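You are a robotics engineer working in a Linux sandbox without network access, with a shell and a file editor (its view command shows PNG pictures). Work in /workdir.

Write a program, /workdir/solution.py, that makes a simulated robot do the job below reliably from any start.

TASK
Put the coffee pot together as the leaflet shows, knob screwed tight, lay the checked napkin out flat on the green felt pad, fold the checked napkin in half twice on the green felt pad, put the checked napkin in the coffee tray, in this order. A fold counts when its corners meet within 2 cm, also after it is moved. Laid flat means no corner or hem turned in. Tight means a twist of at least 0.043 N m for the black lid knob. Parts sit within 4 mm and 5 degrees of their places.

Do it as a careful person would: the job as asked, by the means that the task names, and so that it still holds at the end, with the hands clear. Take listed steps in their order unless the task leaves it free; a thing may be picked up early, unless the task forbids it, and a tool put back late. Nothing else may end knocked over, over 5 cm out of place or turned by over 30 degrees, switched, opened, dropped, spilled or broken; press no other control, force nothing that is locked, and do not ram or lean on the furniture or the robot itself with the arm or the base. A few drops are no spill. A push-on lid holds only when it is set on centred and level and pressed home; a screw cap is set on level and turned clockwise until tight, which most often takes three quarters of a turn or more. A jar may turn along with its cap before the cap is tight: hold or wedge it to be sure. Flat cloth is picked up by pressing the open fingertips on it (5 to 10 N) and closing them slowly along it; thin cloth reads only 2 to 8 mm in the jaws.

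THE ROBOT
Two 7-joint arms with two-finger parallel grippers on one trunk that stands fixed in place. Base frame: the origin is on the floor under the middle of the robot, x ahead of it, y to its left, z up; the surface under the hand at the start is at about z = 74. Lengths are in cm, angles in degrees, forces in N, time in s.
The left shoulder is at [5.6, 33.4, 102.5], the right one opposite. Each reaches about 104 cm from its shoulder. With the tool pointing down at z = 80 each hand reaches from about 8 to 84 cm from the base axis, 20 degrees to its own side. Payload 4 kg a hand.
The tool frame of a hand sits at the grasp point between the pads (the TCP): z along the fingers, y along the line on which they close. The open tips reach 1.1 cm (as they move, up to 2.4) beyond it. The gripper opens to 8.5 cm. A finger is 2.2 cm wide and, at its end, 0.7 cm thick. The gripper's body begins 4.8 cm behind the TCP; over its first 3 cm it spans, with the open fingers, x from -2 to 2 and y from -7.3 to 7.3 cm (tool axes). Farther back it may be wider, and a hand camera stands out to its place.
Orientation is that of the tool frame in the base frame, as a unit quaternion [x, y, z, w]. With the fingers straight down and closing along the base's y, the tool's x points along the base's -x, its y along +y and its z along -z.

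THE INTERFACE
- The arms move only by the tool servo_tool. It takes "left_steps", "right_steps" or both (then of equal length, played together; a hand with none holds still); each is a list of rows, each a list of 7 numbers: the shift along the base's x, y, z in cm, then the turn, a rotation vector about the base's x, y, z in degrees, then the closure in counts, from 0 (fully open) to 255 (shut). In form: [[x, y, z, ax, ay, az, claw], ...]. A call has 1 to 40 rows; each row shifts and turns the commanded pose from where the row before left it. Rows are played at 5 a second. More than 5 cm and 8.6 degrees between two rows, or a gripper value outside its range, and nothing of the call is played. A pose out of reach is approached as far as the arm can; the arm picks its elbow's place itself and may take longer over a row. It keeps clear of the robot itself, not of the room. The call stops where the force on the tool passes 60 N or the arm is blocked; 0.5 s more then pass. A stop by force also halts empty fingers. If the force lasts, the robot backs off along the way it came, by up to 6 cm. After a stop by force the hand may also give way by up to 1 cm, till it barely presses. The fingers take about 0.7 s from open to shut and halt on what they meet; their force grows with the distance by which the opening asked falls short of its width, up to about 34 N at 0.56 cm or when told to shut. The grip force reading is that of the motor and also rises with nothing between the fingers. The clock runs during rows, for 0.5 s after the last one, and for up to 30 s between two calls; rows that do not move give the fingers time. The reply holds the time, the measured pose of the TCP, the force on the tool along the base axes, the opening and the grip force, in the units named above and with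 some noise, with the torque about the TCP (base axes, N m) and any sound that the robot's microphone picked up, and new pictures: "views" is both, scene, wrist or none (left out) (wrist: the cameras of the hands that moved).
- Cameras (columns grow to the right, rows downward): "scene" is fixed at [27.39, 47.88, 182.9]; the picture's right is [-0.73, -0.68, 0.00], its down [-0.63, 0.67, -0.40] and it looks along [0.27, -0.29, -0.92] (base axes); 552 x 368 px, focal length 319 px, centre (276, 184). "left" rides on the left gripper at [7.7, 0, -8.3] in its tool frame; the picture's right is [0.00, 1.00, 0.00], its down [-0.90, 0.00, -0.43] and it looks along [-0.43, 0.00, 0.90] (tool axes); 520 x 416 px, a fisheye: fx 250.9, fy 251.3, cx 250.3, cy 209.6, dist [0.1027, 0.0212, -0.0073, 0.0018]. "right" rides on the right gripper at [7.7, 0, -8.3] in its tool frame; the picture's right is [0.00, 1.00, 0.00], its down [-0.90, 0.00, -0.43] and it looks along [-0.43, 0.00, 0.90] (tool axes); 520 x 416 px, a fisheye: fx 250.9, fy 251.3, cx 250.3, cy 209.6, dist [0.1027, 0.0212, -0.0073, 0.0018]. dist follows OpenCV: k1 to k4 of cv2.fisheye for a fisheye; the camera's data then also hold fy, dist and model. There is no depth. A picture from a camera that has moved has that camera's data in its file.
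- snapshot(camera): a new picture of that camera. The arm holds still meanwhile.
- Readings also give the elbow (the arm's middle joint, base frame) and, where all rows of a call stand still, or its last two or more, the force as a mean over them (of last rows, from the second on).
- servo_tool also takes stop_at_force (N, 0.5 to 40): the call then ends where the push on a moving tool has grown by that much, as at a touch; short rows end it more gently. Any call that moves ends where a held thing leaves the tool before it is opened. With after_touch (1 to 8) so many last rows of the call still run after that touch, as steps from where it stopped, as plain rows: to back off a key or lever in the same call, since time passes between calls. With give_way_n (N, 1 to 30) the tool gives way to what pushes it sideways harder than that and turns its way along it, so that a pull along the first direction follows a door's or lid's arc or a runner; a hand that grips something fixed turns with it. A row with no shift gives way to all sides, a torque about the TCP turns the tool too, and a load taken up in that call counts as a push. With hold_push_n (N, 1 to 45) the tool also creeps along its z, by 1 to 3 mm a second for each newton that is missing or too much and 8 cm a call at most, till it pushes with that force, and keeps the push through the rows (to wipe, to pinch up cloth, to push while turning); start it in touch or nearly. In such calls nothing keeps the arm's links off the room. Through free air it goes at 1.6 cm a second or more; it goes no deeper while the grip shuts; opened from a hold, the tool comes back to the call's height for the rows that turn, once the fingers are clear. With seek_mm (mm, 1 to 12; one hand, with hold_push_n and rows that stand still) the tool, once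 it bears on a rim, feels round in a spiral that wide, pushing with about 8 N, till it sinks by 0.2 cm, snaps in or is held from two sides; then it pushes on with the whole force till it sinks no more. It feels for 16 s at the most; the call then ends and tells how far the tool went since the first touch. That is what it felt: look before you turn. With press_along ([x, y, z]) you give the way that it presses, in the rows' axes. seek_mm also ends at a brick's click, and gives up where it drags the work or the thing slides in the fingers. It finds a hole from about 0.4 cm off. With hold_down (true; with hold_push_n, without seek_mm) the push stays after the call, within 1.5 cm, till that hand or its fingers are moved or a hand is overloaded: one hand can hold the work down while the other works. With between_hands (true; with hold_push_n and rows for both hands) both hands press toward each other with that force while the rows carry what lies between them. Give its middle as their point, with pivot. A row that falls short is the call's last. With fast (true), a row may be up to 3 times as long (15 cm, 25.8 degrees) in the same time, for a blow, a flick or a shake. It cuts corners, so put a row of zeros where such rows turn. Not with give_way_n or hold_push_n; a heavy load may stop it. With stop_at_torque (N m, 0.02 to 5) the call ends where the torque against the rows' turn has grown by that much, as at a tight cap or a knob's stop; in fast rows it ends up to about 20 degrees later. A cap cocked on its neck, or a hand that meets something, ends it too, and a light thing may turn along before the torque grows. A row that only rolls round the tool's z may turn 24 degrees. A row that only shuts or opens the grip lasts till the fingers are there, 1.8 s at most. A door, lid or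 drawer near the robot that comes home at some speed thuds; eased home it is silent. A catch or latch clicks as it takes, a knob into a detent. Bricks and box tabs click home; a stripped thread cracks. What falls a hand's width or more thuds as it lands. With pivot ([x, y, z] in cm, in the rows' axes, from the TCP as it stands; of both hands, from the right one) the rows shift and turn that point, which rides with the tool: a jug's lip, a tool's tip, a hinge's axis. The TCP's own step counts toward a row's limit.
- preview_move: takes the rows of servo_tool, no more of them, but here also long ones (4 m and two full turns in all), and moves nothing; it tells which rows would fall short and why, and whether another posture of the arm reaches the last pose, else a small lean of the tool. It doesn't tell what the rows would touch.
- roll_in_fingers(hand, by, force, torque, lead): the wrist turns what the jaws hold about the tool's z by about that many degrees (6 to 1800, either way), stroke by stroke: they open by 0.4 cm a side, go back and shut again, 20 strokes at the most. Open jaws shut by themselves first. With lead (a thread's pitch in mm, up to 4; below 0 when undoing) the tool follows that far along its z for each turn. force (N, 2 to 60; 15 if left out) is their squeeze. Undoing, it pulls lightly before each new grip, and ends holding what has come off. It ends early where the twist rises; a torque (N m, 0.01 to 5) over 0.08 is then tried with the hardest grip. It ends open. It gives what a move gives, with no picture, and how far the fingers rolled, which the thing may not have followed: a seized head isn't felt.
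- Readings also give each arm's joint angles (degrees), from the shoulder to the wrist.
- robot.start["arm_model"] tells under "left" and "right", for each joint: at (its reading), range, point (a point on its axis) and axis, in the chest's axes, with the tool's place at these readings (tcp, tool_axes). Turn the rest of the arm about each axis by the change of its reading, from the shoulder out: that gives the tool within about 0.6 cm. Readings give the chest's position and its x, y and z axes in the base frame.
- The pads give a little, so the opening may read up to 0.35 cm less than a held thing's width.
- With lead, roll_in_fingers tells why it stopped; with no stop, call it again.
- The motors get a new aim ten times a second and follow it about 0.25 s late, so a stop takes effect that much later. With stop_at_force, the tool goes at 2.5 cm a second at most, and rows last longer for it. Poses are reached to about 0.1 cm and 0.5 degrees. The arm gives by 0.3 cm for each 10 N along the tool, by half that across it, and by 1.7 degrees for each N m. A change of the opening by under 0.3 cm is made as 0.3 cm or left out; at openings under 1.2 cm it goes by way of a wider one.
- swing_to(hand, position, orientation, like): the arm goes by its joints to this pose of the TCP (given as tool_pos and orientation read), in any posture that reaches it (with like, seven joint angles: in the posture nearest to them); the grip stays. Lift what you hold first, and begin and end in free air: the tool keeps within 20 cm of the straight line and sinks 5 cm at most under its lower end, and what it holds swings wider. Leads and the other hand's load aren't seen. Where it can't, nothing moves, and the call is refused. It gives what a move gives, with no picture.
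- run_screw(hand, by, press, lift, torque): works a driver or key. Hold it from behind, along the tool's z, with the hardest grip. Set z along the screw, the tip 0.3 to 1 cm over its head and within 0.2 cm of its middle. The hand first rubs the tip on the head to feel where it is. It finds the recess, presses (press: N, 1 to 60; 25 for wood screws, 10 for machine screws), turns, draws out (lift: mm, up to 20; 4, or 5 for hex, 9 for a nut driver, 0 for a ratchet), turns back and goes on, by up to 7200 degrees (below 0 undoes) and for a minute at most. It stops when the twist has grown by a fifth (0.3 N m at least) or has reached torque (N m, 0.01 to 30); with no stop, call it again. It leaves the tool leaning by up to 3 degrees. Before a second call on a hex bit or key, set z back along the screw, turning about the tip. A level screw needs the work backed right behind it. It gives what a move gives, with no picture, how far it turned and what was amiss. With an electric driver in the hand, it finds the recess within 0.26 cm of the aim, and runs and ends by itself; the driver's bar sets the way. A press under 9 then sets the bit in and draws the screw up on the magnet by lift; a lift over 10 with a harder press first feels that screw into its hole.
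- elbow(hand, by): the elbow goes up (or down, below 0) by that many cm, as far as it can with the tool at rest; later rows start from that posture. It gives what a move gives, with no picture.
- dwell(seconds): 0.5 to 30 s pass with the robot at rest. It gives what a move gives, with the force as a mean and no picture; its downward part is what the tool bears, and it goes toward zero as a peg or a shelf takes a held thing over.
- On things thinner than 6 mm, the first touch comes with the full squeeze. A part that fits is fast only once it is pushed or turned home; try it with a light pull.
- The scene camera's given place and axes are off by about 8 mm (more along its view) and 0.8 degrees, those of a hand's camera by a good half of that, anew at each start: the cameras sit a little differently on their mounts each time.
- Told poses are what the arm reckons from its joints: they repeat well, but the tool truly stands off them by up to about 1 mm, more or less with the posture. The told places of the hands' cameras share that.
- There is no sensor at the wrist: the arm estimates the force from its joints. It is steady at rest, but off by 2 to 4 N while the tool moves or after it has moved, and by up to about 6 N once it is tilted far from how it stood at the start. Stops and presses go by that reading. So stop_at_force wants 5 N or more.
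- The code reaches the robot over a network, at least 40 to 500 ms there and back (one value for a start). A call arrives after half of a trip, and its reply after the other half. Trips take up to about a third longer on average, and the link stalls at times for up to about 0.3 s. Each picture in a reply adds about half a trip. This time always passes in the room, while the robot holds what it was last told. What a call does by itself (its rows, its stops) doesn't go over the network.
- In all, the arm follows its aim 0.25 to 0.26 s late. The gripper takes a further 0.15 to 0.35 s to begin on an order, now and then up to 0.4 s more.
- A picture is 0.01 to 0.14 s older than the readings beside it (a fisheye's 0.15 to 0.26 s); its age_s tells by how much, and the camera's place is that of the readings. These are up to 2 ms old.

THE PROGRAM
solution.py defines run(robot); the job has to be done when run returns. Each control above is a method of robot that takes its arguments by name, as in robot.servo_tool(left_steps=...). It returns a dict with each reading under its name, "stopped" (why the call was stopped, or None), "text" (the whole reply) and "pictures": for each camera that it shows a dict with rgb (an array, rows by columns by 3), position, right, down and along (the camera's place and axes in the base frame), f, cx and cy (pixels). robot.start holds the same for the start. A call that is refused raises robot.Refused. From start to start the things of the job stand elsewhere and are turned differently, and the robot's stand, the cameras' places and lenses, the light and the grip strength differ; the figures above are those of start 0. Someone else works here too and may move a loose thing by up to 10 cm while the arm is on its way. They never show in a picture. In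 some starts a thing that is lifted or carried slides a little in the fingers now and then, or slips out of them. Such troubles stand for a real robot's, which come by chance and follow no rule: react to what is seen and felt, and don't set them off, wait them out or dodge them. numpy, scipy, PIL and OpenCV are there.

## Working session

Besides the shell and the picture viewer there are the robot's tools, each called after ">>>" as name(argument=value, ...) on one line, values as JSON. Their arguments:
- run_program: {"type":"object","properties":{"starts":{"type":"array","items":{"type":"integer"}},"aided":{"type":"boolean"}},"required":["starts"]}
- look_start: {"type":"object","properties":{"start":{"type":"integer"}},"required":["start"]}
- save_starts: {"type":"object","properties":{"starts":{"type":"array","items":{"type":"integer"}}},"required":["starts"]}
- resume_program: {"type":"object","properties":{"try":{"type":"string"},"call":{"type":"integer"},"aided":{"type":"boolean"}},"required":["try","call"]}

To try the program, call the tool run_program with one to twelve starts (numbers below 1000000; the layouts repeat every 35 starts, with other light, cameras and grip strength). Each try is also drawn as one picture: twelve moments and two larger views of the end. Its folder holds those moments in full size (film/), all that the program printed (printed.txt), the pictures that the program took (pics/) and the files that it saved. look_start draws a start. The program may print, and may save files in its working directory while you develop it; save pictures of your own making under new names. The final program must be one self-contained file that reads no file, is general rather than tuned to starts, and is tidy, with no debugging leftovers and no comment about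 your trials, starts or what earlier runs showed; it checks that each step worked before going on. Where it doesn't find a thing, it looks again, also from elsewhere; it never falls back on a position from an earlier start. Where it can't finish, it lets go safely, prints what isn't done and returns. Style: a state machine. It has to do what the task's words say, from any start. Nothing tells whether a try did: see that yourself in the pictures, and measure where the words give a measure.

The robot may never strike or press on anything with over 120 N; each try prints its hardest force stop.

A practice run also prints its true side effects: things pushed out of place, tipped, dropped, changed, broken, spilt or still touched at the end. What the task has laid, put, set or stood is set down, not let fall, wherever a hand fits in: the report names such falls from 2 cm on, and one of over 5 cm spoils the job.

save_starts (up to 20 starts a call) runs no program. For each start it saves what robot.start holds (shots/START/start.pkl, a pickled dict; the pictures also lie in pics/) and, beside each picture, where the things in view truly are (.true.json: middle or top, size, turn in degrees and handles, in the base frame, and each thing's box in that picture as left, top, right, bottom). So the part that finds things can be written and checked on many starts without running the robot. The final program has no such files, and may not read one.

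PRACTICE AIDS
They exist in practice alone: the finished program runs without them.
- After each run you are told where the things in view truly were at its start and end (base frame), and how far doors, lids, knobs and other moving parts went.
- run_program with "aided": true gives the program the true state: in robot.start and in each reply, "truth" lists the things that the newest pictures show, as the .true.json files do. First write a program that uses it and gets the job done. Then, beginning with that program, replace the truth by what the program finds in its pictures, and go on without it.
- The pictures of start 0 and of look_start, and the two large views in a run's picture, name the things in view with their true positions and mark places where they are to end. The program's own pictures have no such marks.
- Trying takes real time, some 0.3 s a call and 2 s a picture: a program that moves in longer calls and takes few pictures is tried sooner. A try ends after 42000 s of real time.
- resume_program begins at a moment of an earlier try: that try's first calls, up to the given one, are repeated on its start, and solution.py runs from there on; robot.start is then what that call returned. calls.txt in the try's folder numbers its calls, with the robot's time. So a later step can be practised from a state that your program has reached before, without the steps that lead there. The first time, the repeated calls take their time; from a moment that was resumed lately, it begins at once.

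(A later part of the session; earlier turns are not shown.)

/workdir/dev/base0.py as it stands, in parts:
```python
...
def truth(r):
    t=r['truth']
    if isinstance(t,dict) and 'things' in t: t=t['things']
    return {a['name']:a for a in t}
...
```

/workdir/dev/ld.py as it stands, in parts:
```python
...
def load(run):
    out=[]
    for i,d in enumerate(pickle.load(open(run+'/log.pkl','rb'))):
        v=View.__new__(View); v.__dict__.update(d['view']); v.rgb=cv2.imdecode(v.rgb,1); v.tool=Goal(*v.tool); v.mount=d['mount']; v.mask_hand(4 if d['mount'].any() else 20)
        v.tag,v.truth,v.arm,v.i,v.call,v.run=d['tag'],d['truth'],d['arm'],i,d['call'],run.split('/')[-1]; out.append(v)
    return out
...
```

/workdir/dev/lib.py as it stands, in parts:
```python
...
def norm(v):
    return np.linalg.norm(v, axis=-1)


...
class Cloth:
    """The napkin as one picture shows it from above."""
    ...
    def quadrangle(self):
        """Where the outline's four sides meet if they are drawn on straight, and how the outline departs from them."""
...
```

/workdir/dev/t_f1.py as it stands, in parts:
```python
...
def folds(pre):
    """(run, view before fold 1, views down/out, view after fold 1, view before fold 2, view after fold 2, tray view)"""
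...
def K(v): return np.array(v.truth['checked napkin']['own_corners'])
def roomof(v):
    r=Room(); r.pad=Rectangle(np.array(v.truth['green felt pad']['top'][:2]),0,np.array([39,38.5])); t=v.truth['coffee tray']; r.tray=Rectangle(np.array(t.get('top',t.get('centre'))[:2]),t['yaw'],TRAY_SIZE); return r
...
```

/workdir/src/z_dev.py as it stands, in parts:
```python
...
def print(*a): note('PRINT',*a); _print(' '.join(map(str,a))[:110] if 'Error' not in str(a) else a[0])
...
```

View /workdir/dev/o.png

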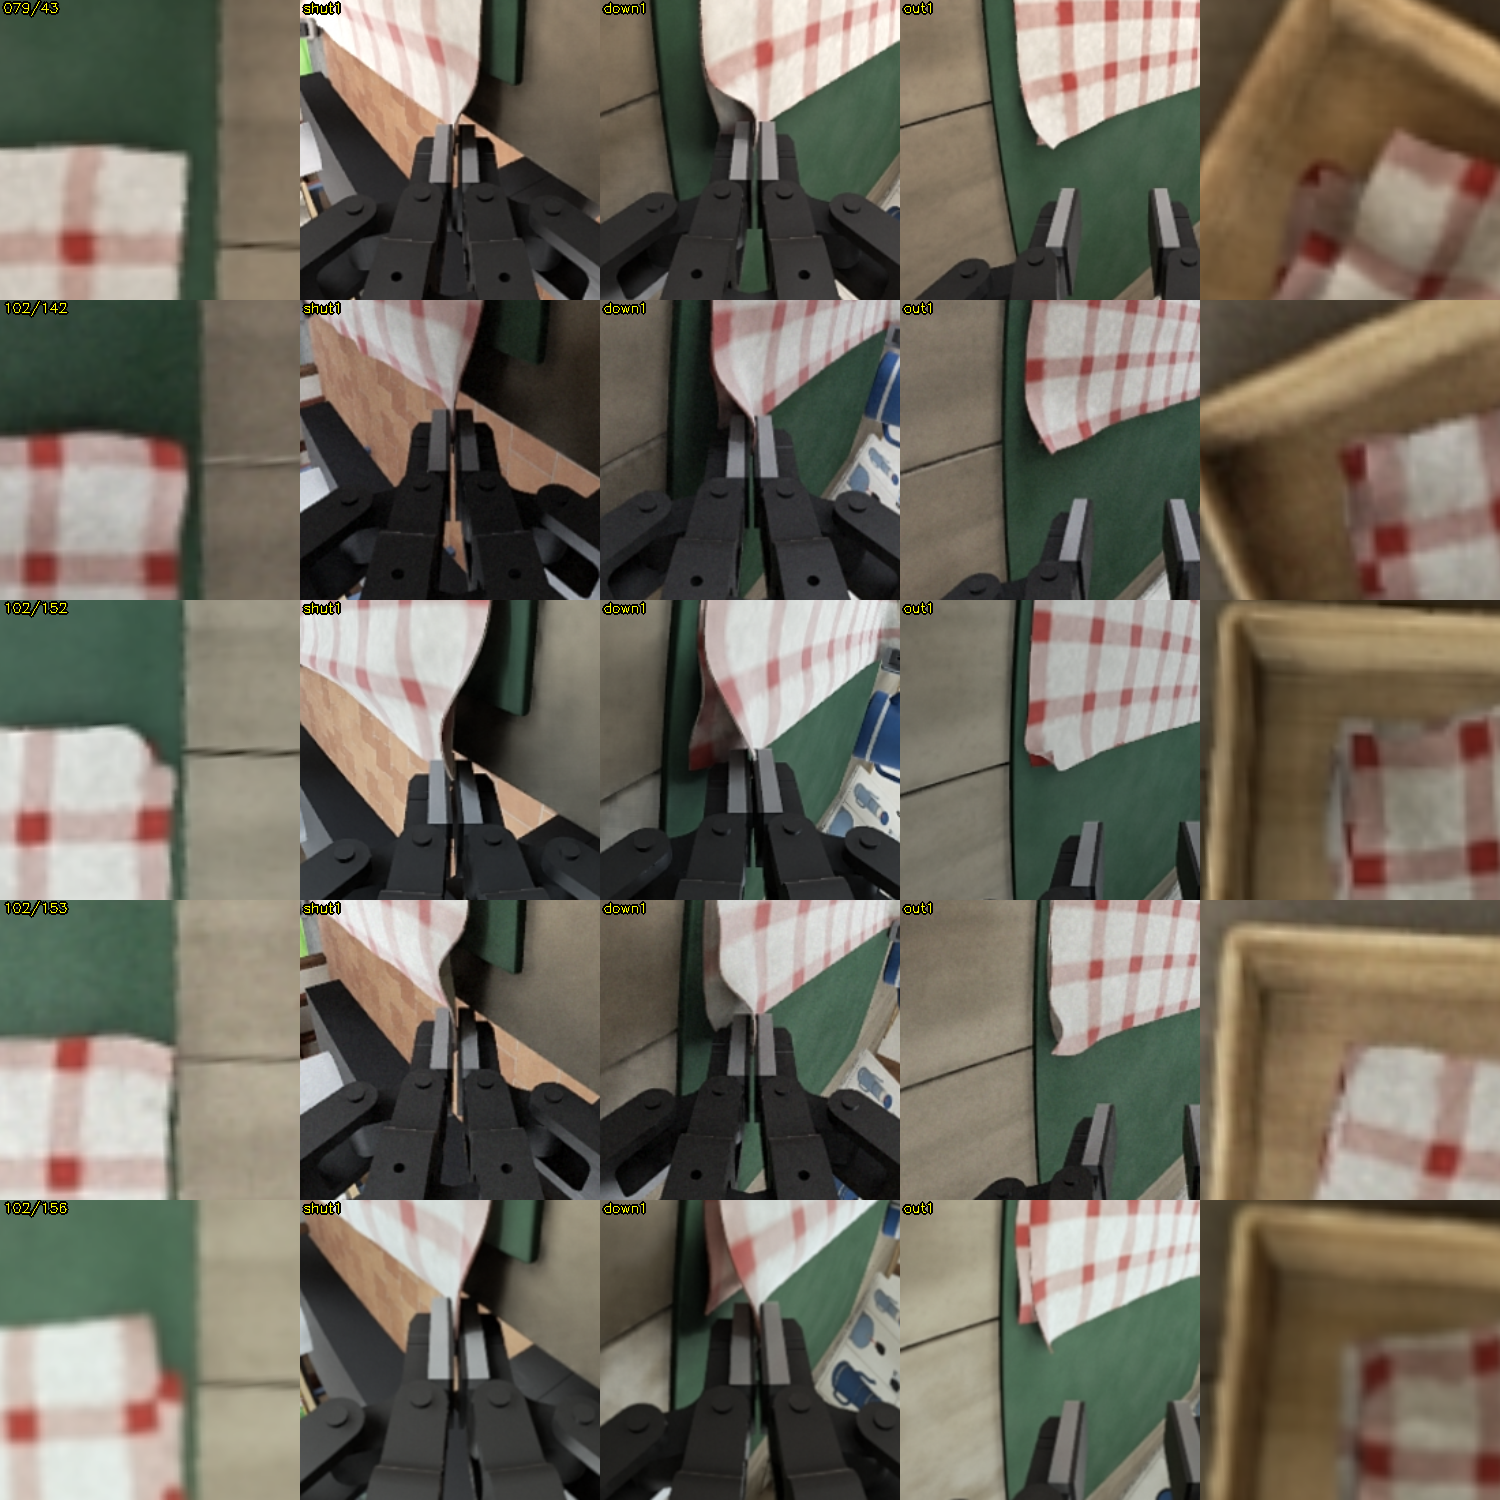

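```bash
cd /workdir/dev; cat > t_f2.py <<'E'
from t_f1 import *
F=pickle.load(open('/tmp/folds.pkl','rb'))
np.set_printoptions(formatter={'float':lambda x:'%4.1f'%x})
def shape(v): return Cloth(v,np.array(v.truth['checked napkin']['centre'][:2]),roomof(v)).quadrangle()
def sp(v): k=K(v); return '%.1f/%.1f'%(norm(k[:,None]-k).max(),norm((k-np.roll(k,1,0))[:,:2]).max())
rows=[]
for c in F:
    s=shape(c['f1']); k0,k=K(c['f0']),K(c['f1']); o=np.argsort(k0[:,0]); near,far=o[:2],o[2:]; near=near[np.argsort(-k0[near,1])]; far=far[np.argsort(-k0[far,1])]
    e=k[near]-k[far]; t=f"{c['run']:8}L{e[0]} m{s.missing[2]:.2f} R{e[1]} m{s.missing[1]:.2f} h{s.hems-[15.6,31.2,15.6,31.2]} w{s.waviness:.1f}"
    if 'f2' in c: s2=shape(c['f2']); t+=f" | {sp(c['f2'])} m{s2.missing[1]:.2f} h{s2.hems.max()-15.6:.1f}"
    if 'tray' in c: t+=' | '+sp(c['tray'])
    rows.append((norm(e[:,:2]).max(),t))
for _,t in sorted(rows): print(t)
E
python3 t_f2.py
```

```text
096/3   L[ 0.2  0.2  0.4] m0.16 R[-0.2 -0.1  0.1] m0.53 h[ 0.1  0.9 -0.2  0.2] w0.4 | 0.6/0.4 m0.14 h0.5 | 0.8/0.7
079/37  L[-0.1  0.4  0.2] m0.37 R[ 0.4  0.2  0.0] m0.28 h[ 0.3  0.6  0.3  0.9] w0.3
079/53  L[-0.3  0.4  0.7] m0.72 R[ 0.4  0.0 -0.1] m0.66 h[ 0.0  0.4  0.2  0.8] w0.6 | 1.3/1.3 m0.43 h0.2 | 1.7/1.6
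079/43  L[ 0.2  0.1  0.9] m0.23 R[-0.4 -0.3  2.0] m0.40 h[-0.0  0.4 -0.1  0.8] w0.4 | 2.2/1.8 m0.76 h0.7 | 3.4/2.9
074/45  L[ 0.1  0.1  0.6] m0.35 R[ 0.1 -0.5  0.3] m0.40 h[-0.2  0.3 -0.3  0.3] w0.3 | 0.9/0.7 m0.36 h0.2 | 1.6/1.1
074/50  L[ 0.1  0.5  0.3] m0.13 R[ 0.2  0.0  0.3] m0.19 h[-0.3 -0.2 -0.5  0.6] w0.4 | 0.9/0.6 m0.09 h0.4 | 1.8/1.8
074/1   L[ 0.5 -0.3  1.1] m0.27 R[ 0.3 -0.2  0.8] m0.42 h[ 0.0  0.3 -0.1  0.8] w0.4 | 1.4/1.1 m0.34 h0.4 | 1.8/1.7
075/8   L[-0.2  0.3  0.3] m0.72 R[-0.3 -0.5 -0.1] m0.66 h[ 0.0  0.3 -0.4  0.8] w0.4 | 1.8/1.2 m0.46 h0.6 | 1.6/1.5
079/40  L[ 0.2 -0.1  1.5] m0.32 R[-0.5 -0.3  0.0] m0.54 h[-0.1  0.6  0.1  1.0] w0.3
096/76  L[ 0.6  0.1  0.0] m0.36 R[ 0.2 -0.6  0.0] m0.44 h[ 0.1  0.3  0.1  0.6] w0.3 | 1.2/0.7 m0.21 h0.6 | 1.2/0.8
102/142 L[ 0.2  0.2  0.9] m0.11 R[-0.2 -0.6  1.7] m0.48 h[ 0.3  0.4 -0.2  0.5] w0.3 | 1.3/0.9 m0.53 h0.5 | 1.3/1.0
079/48  L[-0.5  0.4  0.0] m0.65 R[ 0.0 -0.6 -0.2] m0.31 h[-0.4  0.1 -0.5  0.8] w0.4 | 0.8/0.4 m0.36 h0.4 | 1.4/0.9
102/148 L[ 0.3 -0.6  2.0] m0.43 R[-0.3 -0.1  0.7] m0.71 h[-0.3 -0.1  0.0  0.6] w0.4 | 1.5/1.0 m0.68 h0.7
102/148 L[ 0.1  0.4  1.1] m0.45 R[ 0.3 -0.6  0.4] m0.25 h[ 0.6  0.6 -0.9  1.4] w0.8 | 1.0/0.9 m0.07 h0.7
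075/11  L[ 0.0  0.7  0.6] m0.13 R[-0.1  0.5  1.0] m0.10 h[-0.3  0.2 -0.0  0.3] w0.4 | 2.1/1.8 m0.69 h0.4 | 2.8/2.6
075/19  L[-0.5  0.5  0.4] m0.28 R[ 0.2 -0.1  0.1] m0.24 h[ 0.1  0.1 -0.1  1.0] w0.5 | 1.7/1.1 m0.52 h0.5 | 1.7/1.3
075/18  L[ 0.2  0.6  0.0] m0.31 R[-0.7 -0.1  1.9] m0.50 h[-0.4  0.3  0.1  0.7] w0.4 | 1.3/1.2 m0.83 h0.5 | 1.7/1.5
079/38  L[ 0.2 -0.7  1.1] m0.09 R[-0.1 -0.2  0.0] m0.09 h[ 0.2  0.8  0.1  1.2] w0.3 | 1.2/1.2 m0.27 h1.6 | 1.9/1.9
075/15  L[ 0.3  0.2  0.6] m0.26 R[-0.3 -0.7  1.3] m0.38 h[-0.5 -0.2 -0.3  0.5] w0.4 | 1.6/1.1 m0.71 h0.5 | 2.5/2.1
102/150 L[ 0.3  0.7  0.8] m0.34 R[ 0.2 -0.3  0.6] m0.30 h[ 0.1  0.8  0.3  1.0] w0.4 | 1.5/1.2 m0.51 h0.6 | 1.0/0.7
075/42  L[-0.7  0.0  0.9] m0.69 R[ 0.6 -0.5  0.1] m0.20 h[ 0.1  0.4 -0.1  0.9] w0.5 | 1.6/1.6 m0.86 h0.8 | 1.4/1.2
074/4   L[-0.5  0.6  1.2] m0.52 R[ 0.6  0.2  0.6] m0.52 h[ 0.4  0.7  0.1  1.5] w0.5 | 1.0/0.9 m0.30 h0.9 | 1.7/1.1
075/16  L[-0.1  0.8 -0.2] m0.54 R[-0.5  0.6  0.3] m0.24 h[-0.4  0.9 -0.1  0.7] w0.5 | 1.0/1.0 m0.20 h0.4 | 0.9/0.9
096/71  L[-0.1  0.8  0.0] m0.62 R[ 0.4  0.1  0.0] m0.61 h[-0.1  0.6 -0.1  0.6] w0.4 | 0.8/0.8 m0.45 h0.6 | 0.9/0.6
096/72  L[-0.1  0.8  0.7] m0.37 R[ 0.2 -0.1  0.6] m0.27 h[-0.1  0.1 -0.3  0.7] w0.3 | 1.5/1.4 m0.48 h0.2 | 1.1/0.7
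074/5   L[-0.2  0.2  0.3] m0.16 R[ 0.2 -0.8  1.2] m0.09 h[-0.0  0.4 -0.4  1.5] w0.4 | 1.1/0.8 m0.46 h0.4 | 1.5/0.6
079/52  L[-0.1  0.4  0.8] m0.45 R[ 0.8 -0.3  0.5] m0.14 h[-0.1  0.3 -0.4  1.0] w0.5 | 0.8/0.7 m0.04 h0.4 | 0.9/0.7
079/39  L[ 0.5  0.0  1.2] m0.15 R[ 0.8 -0.4  1.2] m0.15 h[ 0.0  0.6 -0.1  0.6] w0.4 | 1.0/0.9 m0.27 h0.4 | 1.1/1.0
074/0   L[-0.3  0.7  0.2] m0.63 R[-0.9  0.0  0.2] m0.52 h[-0.5  0.3 -0.5  0.3] w0.3 | 1.1/1.0 m0.49 h0.4 | 6.8/6.8
096/9   L[ 0.1  0.9  1.5] m0.36 R[ 0.6  0.1  0.0] m0.47 h[-0.0  1.2  0.3  1.0] w0.4 | 1.7/1.6 m0.12 h0.6 | 1.1/0.7
102/155 L[ 0.4 -0.4  1.2] m0.36 R[-0.2 -0.9 -0.1] m0.61 h[ 0.0  0.2 -0.1  0.7] w0.4 | 1.0/0.9 m0.21 h0.2 | 1.3/1.2
102/151 L[ 0.9 -0.2  0.0] m0.61 R[-0.1 -0.7  0.2] m0.13 h[-0.0  0.1  0.1  0.9] w0.7 | 1.3/1.3 m0.53 h0.6 | 1.6/1.6
102/157 L[-0.4 -0.1  0.7] m0.30 R[ 0.4 -0.9  0.2] m0.12 h[ 0.1  0.2 -0.1  1.1] w0.3 | 0.5/0.5 m0.10 h0.7 | 1.1/1.0
079/49  L[ 1.0  0.0  0.6] m0.60 R[-0.6 -0.3  1.3] m0.15 h[-0.5  0.4  0.2  0.9] w0.5 | 1.4/1.1 m0.27 h0.8 | 1.6/1.5
096/77  L[ 0.5 -0.4  0.1] m0.56 R[ 0.0 -1.0  0.7] m0.40 h[ 0.1  0.5  0.3  0.7] w0.4 | 1.3/0.9 m0.44 h0.6 | 1.4/1.1
074/6   L[-0.3  0.3  0.0] m0.25 R[-1.0 -0.1  1.2] m0.58 h[ 0.0  0.2 -0.2  1.3] w0.5 | 2.4/2.2 m0.41 h1.5
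102/154 L[ 0.8  0.7  0.3] m0.34 R[-0.1 -0.7  0.0] m0.37 h[ 0.4  0.8  0.1  0.7] w0.4 | 1.9/1.5 m0.19 h1.0 | 1.4/1.4
102/147 L[ 0.0  1.1  0.5] m0.25 R[ 0.1 -0.2  0.5] m0.11 h[ 0.3  0.2  0.1  1.2] w0.5 | 1.3/1.3 m0.47 h0.7 | 1.0/0.6
102/149 L[ 0.2  0.8  0.0] m0.77 R[ 1.1 -0.1 -0.1] m0.23 h[-0.0  0.5  0.2  0.6] w0.5 | 1.9/1.9 m0.62 h0.8 | 1.1/1.0
074/47  L[ 0.2  1.1  0.0] m0.21 R[ 0.4  0.1  0.1] m0.27 h[ 0.0  0.5 -0.4  1.1] w0.5 | 1.5/1.4 m0.39 h0.9 | 1.9/1.6
102/153 L[-0.3  0.5  0.1] m0.08 R[-0.2 -1.1  0.0] m0.34 h[-0.2  0.4 -0.3  0.6] w0.4 | 0.5/0.3 m0.21 h0.5 | 0.9/0.7
102/152 L[ 0.9 -0.6  1.6] m0.41 R[-1.1  0.4  1.0] m0.85 h[-0.3 -0.0 -0.6  0.2] w0.5 | 2.1/2.1 m0.65 h0.1 | 2.5/2.4
074/44  L[ 0.1  1.2  0.2] m0.23 R[ 0.4  0.0  0.6] m0.13 h[ 0.5  0.5 -0.1  0.9] w0.5 | 1.0/0.8 m0.24 h0.6 | 0.9/0.8
074/3   L[-1.0  0.7  1.5] m0.33 R[-0.1  0.4  1.1] m0.46 h[-0.1  0.5 -0.3  1.2] w0.3 | 1.0/0.8 m0.52 h0.5 | 1.6/1.5
074/2   L[ 0.3 -0.1  0.1] m0.30 R[-1.0 -0.7  0.6] m0.57 h[-0.4 -0.1 -0.3  0.7] w0.5 | 1.1/1.1 m0.47 h0.5 | 1.5/1.5
102/149 L[ 0.0  1.3 -0.1] m0.23 R[ 0.1  0.3 -0.1] m0.26 h[ 0.1  0.3 -0.1  1.3] w0.5 | 2.1/2.1 m1.08 h0.9
079/46  L[ 0.4 -0.5  0.6] m0.30 R[-0.9 -1.0 -0.2] m0.77 h[-0.1  0.4 -0.1  0.6] w0.4 | 1.6/1.6 m0.92 h0.8 | 2.6/2.5
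075/17  L[ 0.3  1.5  0.5] m0.04 R[ 1.0  0.5 -0.3] m0.80 h[ 0.3  1.0  0.0  1.4] w0.5 | 2.0/1.9 m0.43 h0.5 | 0.9/0.8
075/35  L[-0.8  1.4  0.0] m5.35 R[ 0.6  0.4  0.8] m0.15 h[ 4.8  1.4  5.1  0.5] w5.7 | 1.2/0.9 m0.50 h0.4 | 0.9/0.6
075/13  L[-1.6  0.4  0.7] m0.89 R[-1.7 -0.4 -0.4] m0.50 h[ 0.2  0.7  0.1  1.2] w0.4 | 2.2/2.2 m0.72 h1.5
102/156 L[ 0.5  0.9  0.4] m0.24 R[ 1.8  1.4  1.1] m1.39 h[ 0.2  1.4  0.2  0.8] w0.6 | 1.8/1.8 m0.61 h0.6 | 1.2/1.0
075/14  L[-2.3  1.2 -1.0] m0.80 R[-0.2  1.0  0.4] m0.47 h[-0.1  0.9  1.5  0.3] w0.6
075/41  L[-3.3 -0.2  0.6] m0.43 R[-3.1 -0.3  0.5] m0.54 h[ 1.3  0.7  0.9  0.7] w0.3 | 20.4/19.3 m0.39 h2.0
```

```bash
cd /workdir; wc -l src/*.py; cat dev/mk.sh; cat src/o_fold.py
```

```text
    70 src/a_geom.py
   150 src/b_view.py
   253 src/c_arm.py
    96 src/d_table.py
   200 src/e_parts.py
   160 src/f_cloth.py
   518 src/m_job.py
   290 src/n_cloth.py
   295 src/o_fold.py
    66 src/y_run.py
    74 src/z_dev.py
  2172 total
#!/bin/bash
# usage: mk.sh [experiment files]  -> dev build of solution.py
cd /workdir; cat $(ls src/[a-y]_*.py) "$@" src/z_dev.py > solution.py; cat $(ls src/[a-y]_*.py) > dev/lib.py; python3 -m py_compile solution.py && wc -l solution.py


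NEAR, FAR = [3, 0], [2, 1]  # the left and right corners of a Quadrangle's ends
JAWS_OUT = 1.2  # from the table's edge to the middle of the jaws
CREEP = ((0.1, 0.3), (0.35, 0.0))  # by which the upper layers of each fold go on, ahead and to the left, as they settle


def side_goal(arm, tips, lean, flip, gap=SHUT, toe=0.0):
    """The goal with the fingertips there, pointing inward from the arm's own side.

    flip rolls the jaws away from the robot, and toe turns the fingers away from it.
    """
    axes = turn(UP * arm.side * toe) @ attitude(arm.side * flip, (0, -arm.side * lean))
    return Goal(tips - tip_length(gap) * axes[:, 2], axes, gap)


def carried(points, marks, moved):
    """Where two points go when the two marks that they belong to are moved."""
    return Rectangle(moved, bearing(moved[0] - moved[1]) - bearing(marks[0] - marks[1]), None).place(points - marks)


class EdgeWork(ClothWork):
    """Slides the napkin's near end just over the table's edge, where the jaws can take its corners by their faces.

    The napkin has been folded so many times. Its end overhangs by so much, and the fingertips reach in by bite.
    """

    patience = 16
    folds, bite = 0, 2.3

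    def __init__(self, rig, leeway):
        super().__init__(rig)
        self.hands, self.leeway = rig.arms, leeway
        self.cloth = self.shape = self.ends = None
        self.turned = self.folds == 0

    @property
    def length(self):
        return SIDE / 2 if self.folds == 2 else SIDE

    @property
    def overhang(self):
        """More layers need more of it, and droop less. After a miss it is varied."""
        return (1.1, 1.7, 2.2)[self.folds] + (0, 0.35, -0.35)[self.visits["recover"] % 3]

    @property
    def piece(self):
        """The Rectangle that stands on the near corners."""
        left, right = self.ends
        yaw = float(wrap(bearing(left - right) - 90))
        return Rectangle((left + right + self.length * heading(yaw)) / 2, yaw, np.array([self.length, norm(left - right)]))

    def measure(self):
        self.cloth = self.look_at_cloth()
        self.shape = self.cloth.quadrangle()
        self.ends = self.shape.corners[NEAR]

    def check_size(self, folds, lengthwise):
        report("FOLD%d" % folds, self.shape)
        wanted = SIDE / np.array([(1, 1), (1, 2) if lengthwise else (2, 1), (2, 2)][folds])
        if np.abs(self.shape.hems - np.tile(wanted * 1.015, 2)).max() > 1.5 or self.shape.waviness > 2:
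            raise Spoilt("the napkin does not lie as it should after %d folds" % folds)

    def follow(self, views, end, expected, reach):
        """Where the two corners of one end have got to since the piece was measured, by the pattern near them."""
        corners = self.shape.corners[end]
        marks = Rectangle(corners, self.shape.yaw, None).place(np.array([(8, 4), (-4, 4), (-4, -4), (8, -4)])[end])
        moved = [find_again(self.cloth.view, view, at(mark, PAD_TOP + 0.12 * 2 ** self.folds), guess, reach)[0]
                 for view, mark, guess in zip(views, marks, carried(marks, corners, expected))]
        return carried(corners, marks, np.array(moved))

    def slide(self, *poses):
        """Moves the piece through the poses: folded by the spread fingers of one hand, whole by two hands at its leading end."""
        if self.folds:
            self.shove(poses, {self.rig.right: [0.5, 0]}, 8.4, -90 * (self.folds == 1))
        else:
            lead = 8 if poses[-1][0] > poses[0][0] + 1 else -8
            self.shove(poses, {arm: [lead, 10 * arm.side] for arm in self.rig.arms})
        self.room.napkin = np.array(poses[-1][:2])

    def at_edge(self, *stations):
        """Paths that take the lower fingertips through the stations.

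        A station is: out from the table's edge, in from the cloth's side, height, gap and toe.
        """
        def goal(arm, side, out, inside, height, gap, toe):
            lower = side_goal(arm, at(self.pad.place([TABLE_EDGE - out, side - arm.side * inside]), TABLE + height), 55, 0, gap, toe)
            return lower._replace(pos=lower.pos + arm.side * gap / 2 * lower.axes[:, 1])

        sides = dict(zip(self.rig.arms, (self.ends - self.pad.centre) @ self.pad.axes[1]))
        return {arm: [goal(arm, sides[arm], *station) for station in stations] for arm in self.hands}

    # The states.

    def begin(self):
        return self.assess

    def assess(self):
        self.measure()
        if self.turned and self.pad.beyond(self.ends).max() > 0:
            return self.draw_back
        self.check_size(self.folds, self.turned)
        return self.slide_to_edge if self.turned else self.quarter_turn

    def draw_back(self):
        self.slide(*([*self.shape.centre + ahead * self.pad.axes[0], self.shape.yaw] for ahead in (0, 7)))
        return self.assess

    def quarter_turn(self):
        """Turns the piece clockwise, which brings its loose corners to the near right."""
        middle = self.pad.place([-0.5, -0.5])
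        self.slide([*self.shape.centre, self.shape.yaw + 90], [*middle, 80], [*middle, -2])
        self.turned = True
        return self.assess

    def slide_to_edge(self):
        centre = self.pad.place([TABLE_EDGE - self.overhang + self.length / 2, (-2.6, -7, -5)[self.folds]])
        ready = Rectangle(centre, self.pad.yaw, self.piece.size)
        for _ in range(3):
            self.slide(*([*piece.centre, piece.yaw] for piece in (self.piece, ready)))
            views = [self.view_napkin()] * 2
            far = self.follow(views, FAR, ready.corners[FAR], 5)
            self.ends = self.follow(views, NEAR, carried(self.shape.corners[NEAR], self.shape.corners[FAR], far), 1.7)
            note("astray", self.ends - ready.corners[NEAR], self.ends, NAP())
            if (np.abs(self.ends - ready.corners[NEAR]) < [0.6 if self.folds else 0.3, 1.5]).all():
                return self.grip_end
        return self.assess

    def grip_end(self):
        """The lower fingers come up the table's face under the drooping corners, and stroke them outward."""
        rig, droop = self.rig, self.overhang + 0.5
        for arm, (goal,) in self.at_edge((-2, -8, 21, 7.5, 4)).items():
            rig.swing(arm, goal)
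        rig.go(self.at_edge((0, -1.8, 3, 7.5, 4)))
        rig.go(self.at_edge((1.9, -1.8, 1, 7.5, 8), (1.7, -1.8, -droop, 7.5, 10), (JAWS_OUT, 3.6, -2.5 - droop, 7.5, 10)), step=1.2, rest=1)
        both(rig, "in", self.hands)
        rig.go(self.at_edge((JAWS_OUT, self.bite + 0.4, -1.6, 6, 6), (JAWS_OUT, self.bite, 0, 2.2, 2)), step=0.3, rest=2)
        both(rig, "up", self.hands)
        for arm, path in reversed(self.at_edge((JAWS_OUT, self.bite, 0, SHUT, 2)).items()):
            rig.go({arm: path}, step=0.6, rest=4)
        both(rig, "shut", self.hands)
        self.check_hold(self.hands)
        return self.carry


class Folding(EdgeWork):
    """Halves the napkin by turning its near end over onto its far end."""

    def __init__(self, rig, leeway, folds):
        self.folds = folds
        super().__init__(rig, leeway)

    def over_piece(self, far, *stations, inside=EdgeWork.bite, gap=SHUT):
        """Paths that take the near corners through the stations (back from the far corners, height, flip, most lean).

        Where the two ends differ in width, the loose corners of a folded piece, on the right, are the ones to meet.
        """
        left, right = far
        half = self.piece.size[1] / 2
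        end = Rectangle(right + half * unit(left - right) if self.folds else (left + right) / 2, bearing(left - right) - 90, None)
        spare = dict(zip(self.hands, TABLE_EDGE - JAWS_OUT - (self.ends - self.pad.centre) @ self.pad.axes[0]))

        def goal(arm, back, height, flip, most):
            tips = at(end.place([-back - spare[arm], arm.side * (half - inside)]) - CREEP[self.folds], PAD_TOP + height)
            options = []
            for lean, short in sorted(itertools.product(range(most, -15, -5), range(0, 60, 10)), key=lambda way: way[1] - way[0]):
                wide = side_goal(arm, tips + [0, arm.side * (inside + 0.5), 0], lean, flip - short)
                options.append((min(self.ease(arm, wide), 90 - arm.posture(wide)[6]), lean, flip - short))
                if options[-1][0] > 0.2:
                    break
            return side_goal(arm, tips, *max(options)[1:], gap)

        return {arm: [goal(arm, *station) for station in stations] for arm in self.hands}

    # The states.

    def carry(self):
        """The jaws roll with the slope of the cloth, lest it pleat behind them.

        Lifting draws the far end nearer, so on the way down the cameras look where that has come to rest.
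        """
        rig, trail = self.rig, (22.3, 20.9)[self.folds]
        far = self.ends + (self.overhang + trail - (2.8, 1)[self.folds]) * self.pad.axes[0]
        self.bear(self.over_piece(far, (trail + 0.5, 5, 20, 60), (trail, 17, 70, 75), (17, 15.2, 90, 75), (13, 13.8, 102, 75),
                                  (9.5, 12.3, 114, 75), (8, 11.4, 140, 60)), step=1.5, rest=2)
        far = self.follow([rig.picture(arm) for arm in rig.arms], FAR, far, 1.9)
        note("TRIAL top", np.array(far), NAP())
        self.room.napkin = np.mean(far, 0) - SIDE / 4 * self.pad.axes[0]
        self.bear(self.over_piece(far, (6, 9.7, 127, 75), (3.3, 6.6, 140, 72), (1.6, 4.2, 152, 66), (0, 1.2, 172, 56)), step=1.0, rest=1)
        both(rig, "down", self.hands)
        self.release(self.hands)
        both(rig, "out", self.hands)
        rig.move(self.over_piece(far, (12, 22, 100, 45), inside=-4, gap=2.8))
        for arm in rig.arms:
            rig.swing(arm, self.rest_goal(arm))
        return self.check

    def check(self):
        """Layers that miss each other make the piece too long, or leave a step in its corner."""
        self.measure()
        self.check_size(self.folds + 1, False)
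        excess = self.shape.hems[::2 - self.folds].max() - SIDE / 2 - (0.85, 1.25)[self.folds]
        step = self.shape.missing[FAR[self.folds:]].max() - (1.3, 0.68)[self.folds]
        if max(excess, step) > self.leeway:
            raise Spoilt("the corners of the fold do not meet")


class Stowing(EdgeWork):
    """Holds the napkin's four corners together and tows it by them: over the table, over the rim and into the tray."""

    folds, bite = 2, 2.8

    def __init__(self, rig, leeway):
        super().__init__(rig, leeway)
        self.arm = rig.right
        self.hands = [self.arm]
        self.onward = None

    def towing_goal(self, tips, way, most):
        """The goal for towing that way. The jaws lean ahead as far as they can, lest the held corners hang back over the rest."""
        yaw = min(way + 140, bearing(self.arm.outward(tips)) + 160)
        options = []
        for ahead, aside in sorted(itertools.product(range(most, -30, -5), range(0, 45, 5)), key=lambda lean: abs(lean[1] - 20) / 4 - lean[0]):
            goal = fingertips_at(tips, attitude(yaw, ahead * heading(yaw + 90) - aside * heading(yaw)), SHUT)
            options.append((self.ease(self.arm, goal), goal))
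            if options[-1][0] > 0.3:
                break
        return max(options, key=lambda option: option[0])[1]

    def tow_path(self):
        """Goals that swing the napkin round, draw it along a curve into the tray, and lower its corners there.

        The napkin cuts the bend, so the curve ends a little wide of the tray's middle.
        """
        tray, start, onward = self.room.tray, self.piece.centre, self.onward
        end = tray.centre + np.interp(onward, [15, 60], [0.3, 2.0]) * heading(-45)
        controls = np.array([start, start + 10 * heading(-50), end - 22 * heading(onward), end])
        shares = np.linspace(0, 1, 200)[:, None]
        curve = np.array([1, 3, 3, 1]) * shares ** np.arange(4) * (1 - shares) ** np.arange(3, -1, -1) @ controls
        middles, ways = np.r_[[start] * 3, curve[19::15]], np.r_[-110, -85, -60, bearing(np.diff(curve, axis=0))[18::15]]
        path = []
        for count, (middle, way) in enumerate(zip(middles, ways)):
            tips = middle + np.interp(count, [10, 15], [9, 5.5]) * heading(way)
            height = np.interp(tray.beyond(tips), [4, 14], [np.interp(count, [12, 15], [8.5, 5.5]), 2.5])
            path.append(self.towing_goal(at(tips, TABLE + height), way, max(50 - 5 * count, 20)))
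        return path + [self.towing_goal(at(tips + 1.5 * heading(onward), TRAY_FLOOR + 1), onward, 20)]

    # The states.

    def begin(self):
        return self.assess if self.sight_tray(self.room.tray.centre + self.search_shift("begin")) else self.begin

    def carry(self):
        """Brings the left hand's camera to where it keeps the tray in sight."""
        self.rig.travel(self.rig.left, Goal(at(self.pad.place([-4, 12]), TABLE + 47), attitude(45, (25, -25)), OPEN))
        self.onward = wrap(self.room.tray.yaw, 90) + 40
        self.turned = False
        self.bear({self.arm: self.tow_path()[:9]}, step=1.5, rest=1)
        return self.tow

    def tow(self):
        """Goes on by a few stations toward where the tray is now; over the last few the arm hides it."""
        arm, before = self.arm, self.room.tray
        tray = find_tray(self.rig.picture(self.rig.left), before.centre, self.pad, 12, 0.55)
        if tray and norm(tray.centre - before.centre) > 1.5:
            self.room.tray = tray
            self.onward += wrap(tray.yaw - before.yaw, 90)
        *path, last, _ = self.tow_path()
        ahead = [goal for goal in path if norm(goal.pos - last.pos) < norm(arm.pos - last.pos) - 2] + [last]
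        arriving = len(ahead) < 6
        self.bear({arm: [Goal(at(arm.pos, max(arm.pos[2], ahead[0].pos[2])))] + ahead[:5 if arriving else 3]}, step=1.5, rest=2)
        self.check_hold([arm])
        return self.lay_down if arriving else self.tow

    def lay_down(self):
        arm, onward = self.arm, self.onward
        watch(self.rig, "towed")
        self.bear({arm: self.tow_path()[-1:]}, step=0.8)
        watch(self.rig, "low")
        outward = unit(heading(onward) + heading(yaw_and_lean(arm.axes)[0] - 90))
        sweep = [(0, 0.3)] * 4 + [(2.5, 0.3), (4, 3), (3, 9)]
        self.bear({arm: [arm.within_reach(Goal(arm.pos + at(ahead * outward, up), arm.axes, 2.0)) for ahead, up in sweep]}, step=0.8)
        return self.check

    def check(self):
        view = self.view_tray(self.room.tray.centre)
        self.room.tray = tray = find_tray(view, self.room.tray.centre, self.pad, 12, 0.55) or self.room.tray
        cloth = StowedCloth(view, tray.centre, self.room)
        shape = cloth.quadrangle()
        step = shape.missing[np.argmax(shape.corners @ heading(self.onward))]
        likeness = max(find_again(self.cloth.view, view, at(self.shape.centre, TRAY_FLOOR + 0.5), cloth.centre, 2.5, turned, 6)[1]
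                       for turned in range(120, 240, 2))
        c = NAP(); note("TRAY", likeness, norm(c[:, None] - c).max(), c, cloth.area, step, (cloth.centre - tray.centre) @ tray.axes.T, Rectangle.around(cloth.outline))
        if not 0.86 < cloth.area / (SIDE / 2) ** 2 < 1.2 or likeness < 0.75 or step > 1.1 + self.leeway:
            raise Spoilt("the napkin does not lie folded in the tray")
```

```bash
cd /workdir; cat src/y_run.py; cat src/z_dev.py; cat dev/x_full.py; cat dev/x_cloth.py
```

```text
# ---------------------------------------------------------------- the job

class Job(Machine):
    """The steps of the task in their order, each done by a machine of its own."""

    patience = 5
    DUTIES = ("putting the coffee pot together", "laying the napkin out flat", "folding the napkin twice",
              "putting the napkin in the tray")

    def __init__(self, rig):
        super().__init__(rig)
        self.done = 0

    @property
    def leeway(self):
        """The folds are judged strictly at first, and a little less so with each new attempt."""
        return 0.1 * (self.visits["spread"] - 1)

    def step(self, machine, following, done):
        """Runs a step's machine. A napkin that has come into disorder is laid out anew."""
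        try:
            if not machine.run():
                return self.withdraw
        except Spoilt as spoilt:
            print(spoilt)
            self.done = 1
            return self.spread
        self.done = done
        return following

    # The states.

    def begin(self):
        return self.step(Bearings(self.rig), self.assemble, 0)

    def assemble(self):
        return self.step(Assembly(self.rig), self.spread, 1)

    def spread(self):
        return self.step(Spreading(self.rig), self.fold, 2)

    def fold(self):
        return self.step(Folding(self.rig, self.leeway, 0), self.fold_again, 2)

    def fold_again(self):
        return self.step(Folding(self.rig, self.leeway, 1), self.stow, 3)

    def stow(self):
        return self.step(Stowing(self.rig, self.leeway), self.withdraw, 4)

    def withdraw(self):
        for arm in self.rig.arms:
            self.park(arm)

    def recover(self):
        self.abandon()
        return self.withdraw


def run(robot):
    job = Job(Rig(robot))
    job.run()
    if job.done < len(job.DUTIES):
        print("Not done: %s." % "; ".join(job.DUTIES[job.done:]))


# ---- development only
import pickle as _pk, time as _tm, traceback as _tb
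_LOG=[]; _F=open('log.txt','w'); _T0=_tm.time(); TRUTH={}; _CLK=[0]
def note(*a):
    s=' '.join(np.array2string(x,precision=2,suppress_small=True,max_line_width=300).replace('\n','') if isinstance(x,np.ndarray) else f'{x:.2f}' if isinstance(x,float) else str(x) for x in a)
    _F.write(f'[{_CLK[0]:.0f}|{_tm.time()-_T0:.0f}] '+s+'\n'); _F.flush()
class _Spy:
    def __init__(s,r):
        s._r=r; s.Refused=r.Refused; s.start=dict(r.start); s.n=0
        if 'left_tool_pos' not in s.start: s.start.update(r.dwell(seconds=.5)); s.n=1
        if 'arm_model' not in s.start: s.start['arm_model']=_MODEL
        s._truth(s.start)
    def _truth(s,r):
        t=r.get('truth')
        if isinstance(t,dict): t=t.get('things')
        for a in t or []: TRUTH[a['name']]=a
    def __getattr__(s,k):
        f=getattr(s._r,k)
        def g(**kw):
            r=f(**kw); s.n+=1; s._truth(r)
            if k!='snapshot' and 'clock' in r:
                _CLK[0]=r['clock']
                hs=[h for h in('left','right') if h+'_steps' in kw or kw.get('hand')==h] or ['left','right']
                note(f'   #{s.n}',k,{a:b for a,b in kw.items() if 'steps' not in a and a not in('orientation','like','position','hand')} or '',*[f"|{h[0]} {r[h+'_tool_pos']} F{r[h+'_contact_force']} T{r[h+'_torque'][2]} g{r[h+'_finger_gap']} q{np.round(r[h+'_joint angles']).astype(int).tolist()} E{r[h+'_elbow'][1]:.0f}" for h in hs],('STOP '+r['stopped'][:90]) if r['stopped'] else '',
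                  ' / '.join(l for l in r['text'].split('\n') if not l.startswith(('left','right','clock','chest','truth')))[:400])
            return r
        return g
_pic=Rig.picture
def _picture(s,arm):
    v=_pic(s,arm); import sys
    f=sys._getframe(1); tag=[]
    while f and len(tag)<4: tag.append(f.f_code.co_name); f=f.f_back
    d=dict(v.__dict__); d['tool']=tuple(v.tool); d.pop('free'); d['rgb']=cv2.imencode('.png',v.rgb)[1]
    _LOG.append(dict(view=d,arm=arm.name,mount=arm.mount.copy(),tag=getattr(s,'tag',None) or '<'.join(tag),truth=dict(TRUTH),call=s.robot.n)); note(f'   #{s.robot.n} pic',len(_LOG)-1,arm.name,_LOG[-1]['tag'])
    return v
Rig.picture=_picture
_NAMES={'pot':'blue enamel pot','filter chamber':'filter chamber','tamper':'coffee tamper','water sieve':'water sieve','lid':'enamel lid','knob':'black lid knob'}
def err(part,centre,arm=None):
    t=TRUTH.get(_NAMES[part.name]); return None if t is None else np.r_[(centre-t['centre'])@(np.eye(3) if arm is None else arm.axes),t['tilt']]
def _wrap(cls):
    import functools
    r=cls.run
    class C(Counter):
        def __setitem__(s,k,v): note('STATE',k,v); Counter.__setitem__(s,k,v)
    def run(s): s.visits=C(); return r(s)
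    cls.run=run
_wrap(Machine)
_print=print
def print(*a): note('PRINT',*a); _print(' '.join(map(str,a))[:110] if 'Error' not in str(a) else a[0])
_run=run
def run(robot):
    try: _run(_Spy(robot))
    except Exception: note(_tb.format_exc()); print(_tb.format_exc()[-600:])
    finally: _pk.dump(_LOG,open('log.pkl','wb')); note('end'); _F.flush()
_MODEL={'left': {'point': [[6.0, 33.0, -12.84], [5.62, 33.38, 0.0], [13.08, 41.57, 17.9], [20.69, 48.84, 36.13], [36.96, 36.12, 33.21], [45.36, 29.88, 31.55], [45.38, 29.89, 14.81]], 'tcp': [45.4, 29.91, 0.6]}, 'right': {'point': [[6.0, -33.0, -12.84], [6.3, -33.45, 0.0], [11.54, -30.74, 20.2], [15.99, -27.03, 40.44], [29.9, -12.36, 35.34], [37.18, -5.12, 32.73], [37.25, -5.12, 15.98]], 'tcp': [37.31, -5.14, 1.78]}}
def keep(rig): note('KEEP',repr(dict(pad=[np.array(a).tolist() for a in rig.room.pad],tray=[np.array(a).tolist() for a in rig.room.tray],mounts=[a.mount.tolist() for a in rig.arms],posts={k:[(np.array(p[0]).tolist(),float(p[1]),float(p[2])) for p in v] for k,v in rig.room.posts.items()})))
def report(what,shape):
    c=np.array(TRUTH.get('checked napkin',{}).get('own_corners',np.zeros((4,3)))); d=np.sort(norm(c[:,None]-c)[np.triu_indices(4,1)])
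    note(what,'gaps',d[:2] if what=='FOLD1' else d[-1],'hems',shape.hems,'miss',shape.missing,shape.waviness,c)
def NAP(): return np.array(TRUTH.get('checked napkin',{}).get('own_corners',np.zeros((4,3))))
def shot(rig,arm,what):
    rig.tag='trial'; rig.picture(arm); rig.tag=None; c=NAP(); note('TRIAL',what,[a.gap for a in rig.arms],c)
def both(rig,what,arms):
    if PICS:
        rig.tag='trial'
        for a in arms: rig.picture(a)
    rig.tag=None; note('TRIAL',what,[a.gap for a in rig.arms],NAP())
def watch(rig,what):
    if PICS>1 and what=='turn': rig.travel(rig.left, viewpoint(at(rig.right.pos, TABLE), 45, -90, 50 * heading(-90)))
    if PICS>1 and what=='hang': rig.travel(rig.left, rig.left.within_reach(viewpoint(at(rig.room.tray.centre, TABLE+8), 48, -70, 60 * heading(-70))))
    both(rig,what,rig.arms if PICS>1 else [rig.right])
PICS=globals().get('PICS',1)

PICS=1
_sp=Job.spread
def spread(self): keep(self.rig); return _sp(self)
Job.spread=spread; Job.patience=3

PICS=1
def fake_pot(rig):
    t=TRUTH['blue enamel pot']; c=np.array(t['centre'][:2])
    rig.room.posts['pot']=[(c,5.5,86.),(c,4.6,94),(c,1.5,97)]+[(c+o*heading(t['yaw']),1.5,86.) for o in(-8.7,-6.5,6.5,8.7)]
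def assemble(self):
    fake_pot(self.rig); keep(self.rig); return self.spread
Job.assemble=assemble; Job.patience=1; Spreading.patience=18; EdgeWork.patience=9
```

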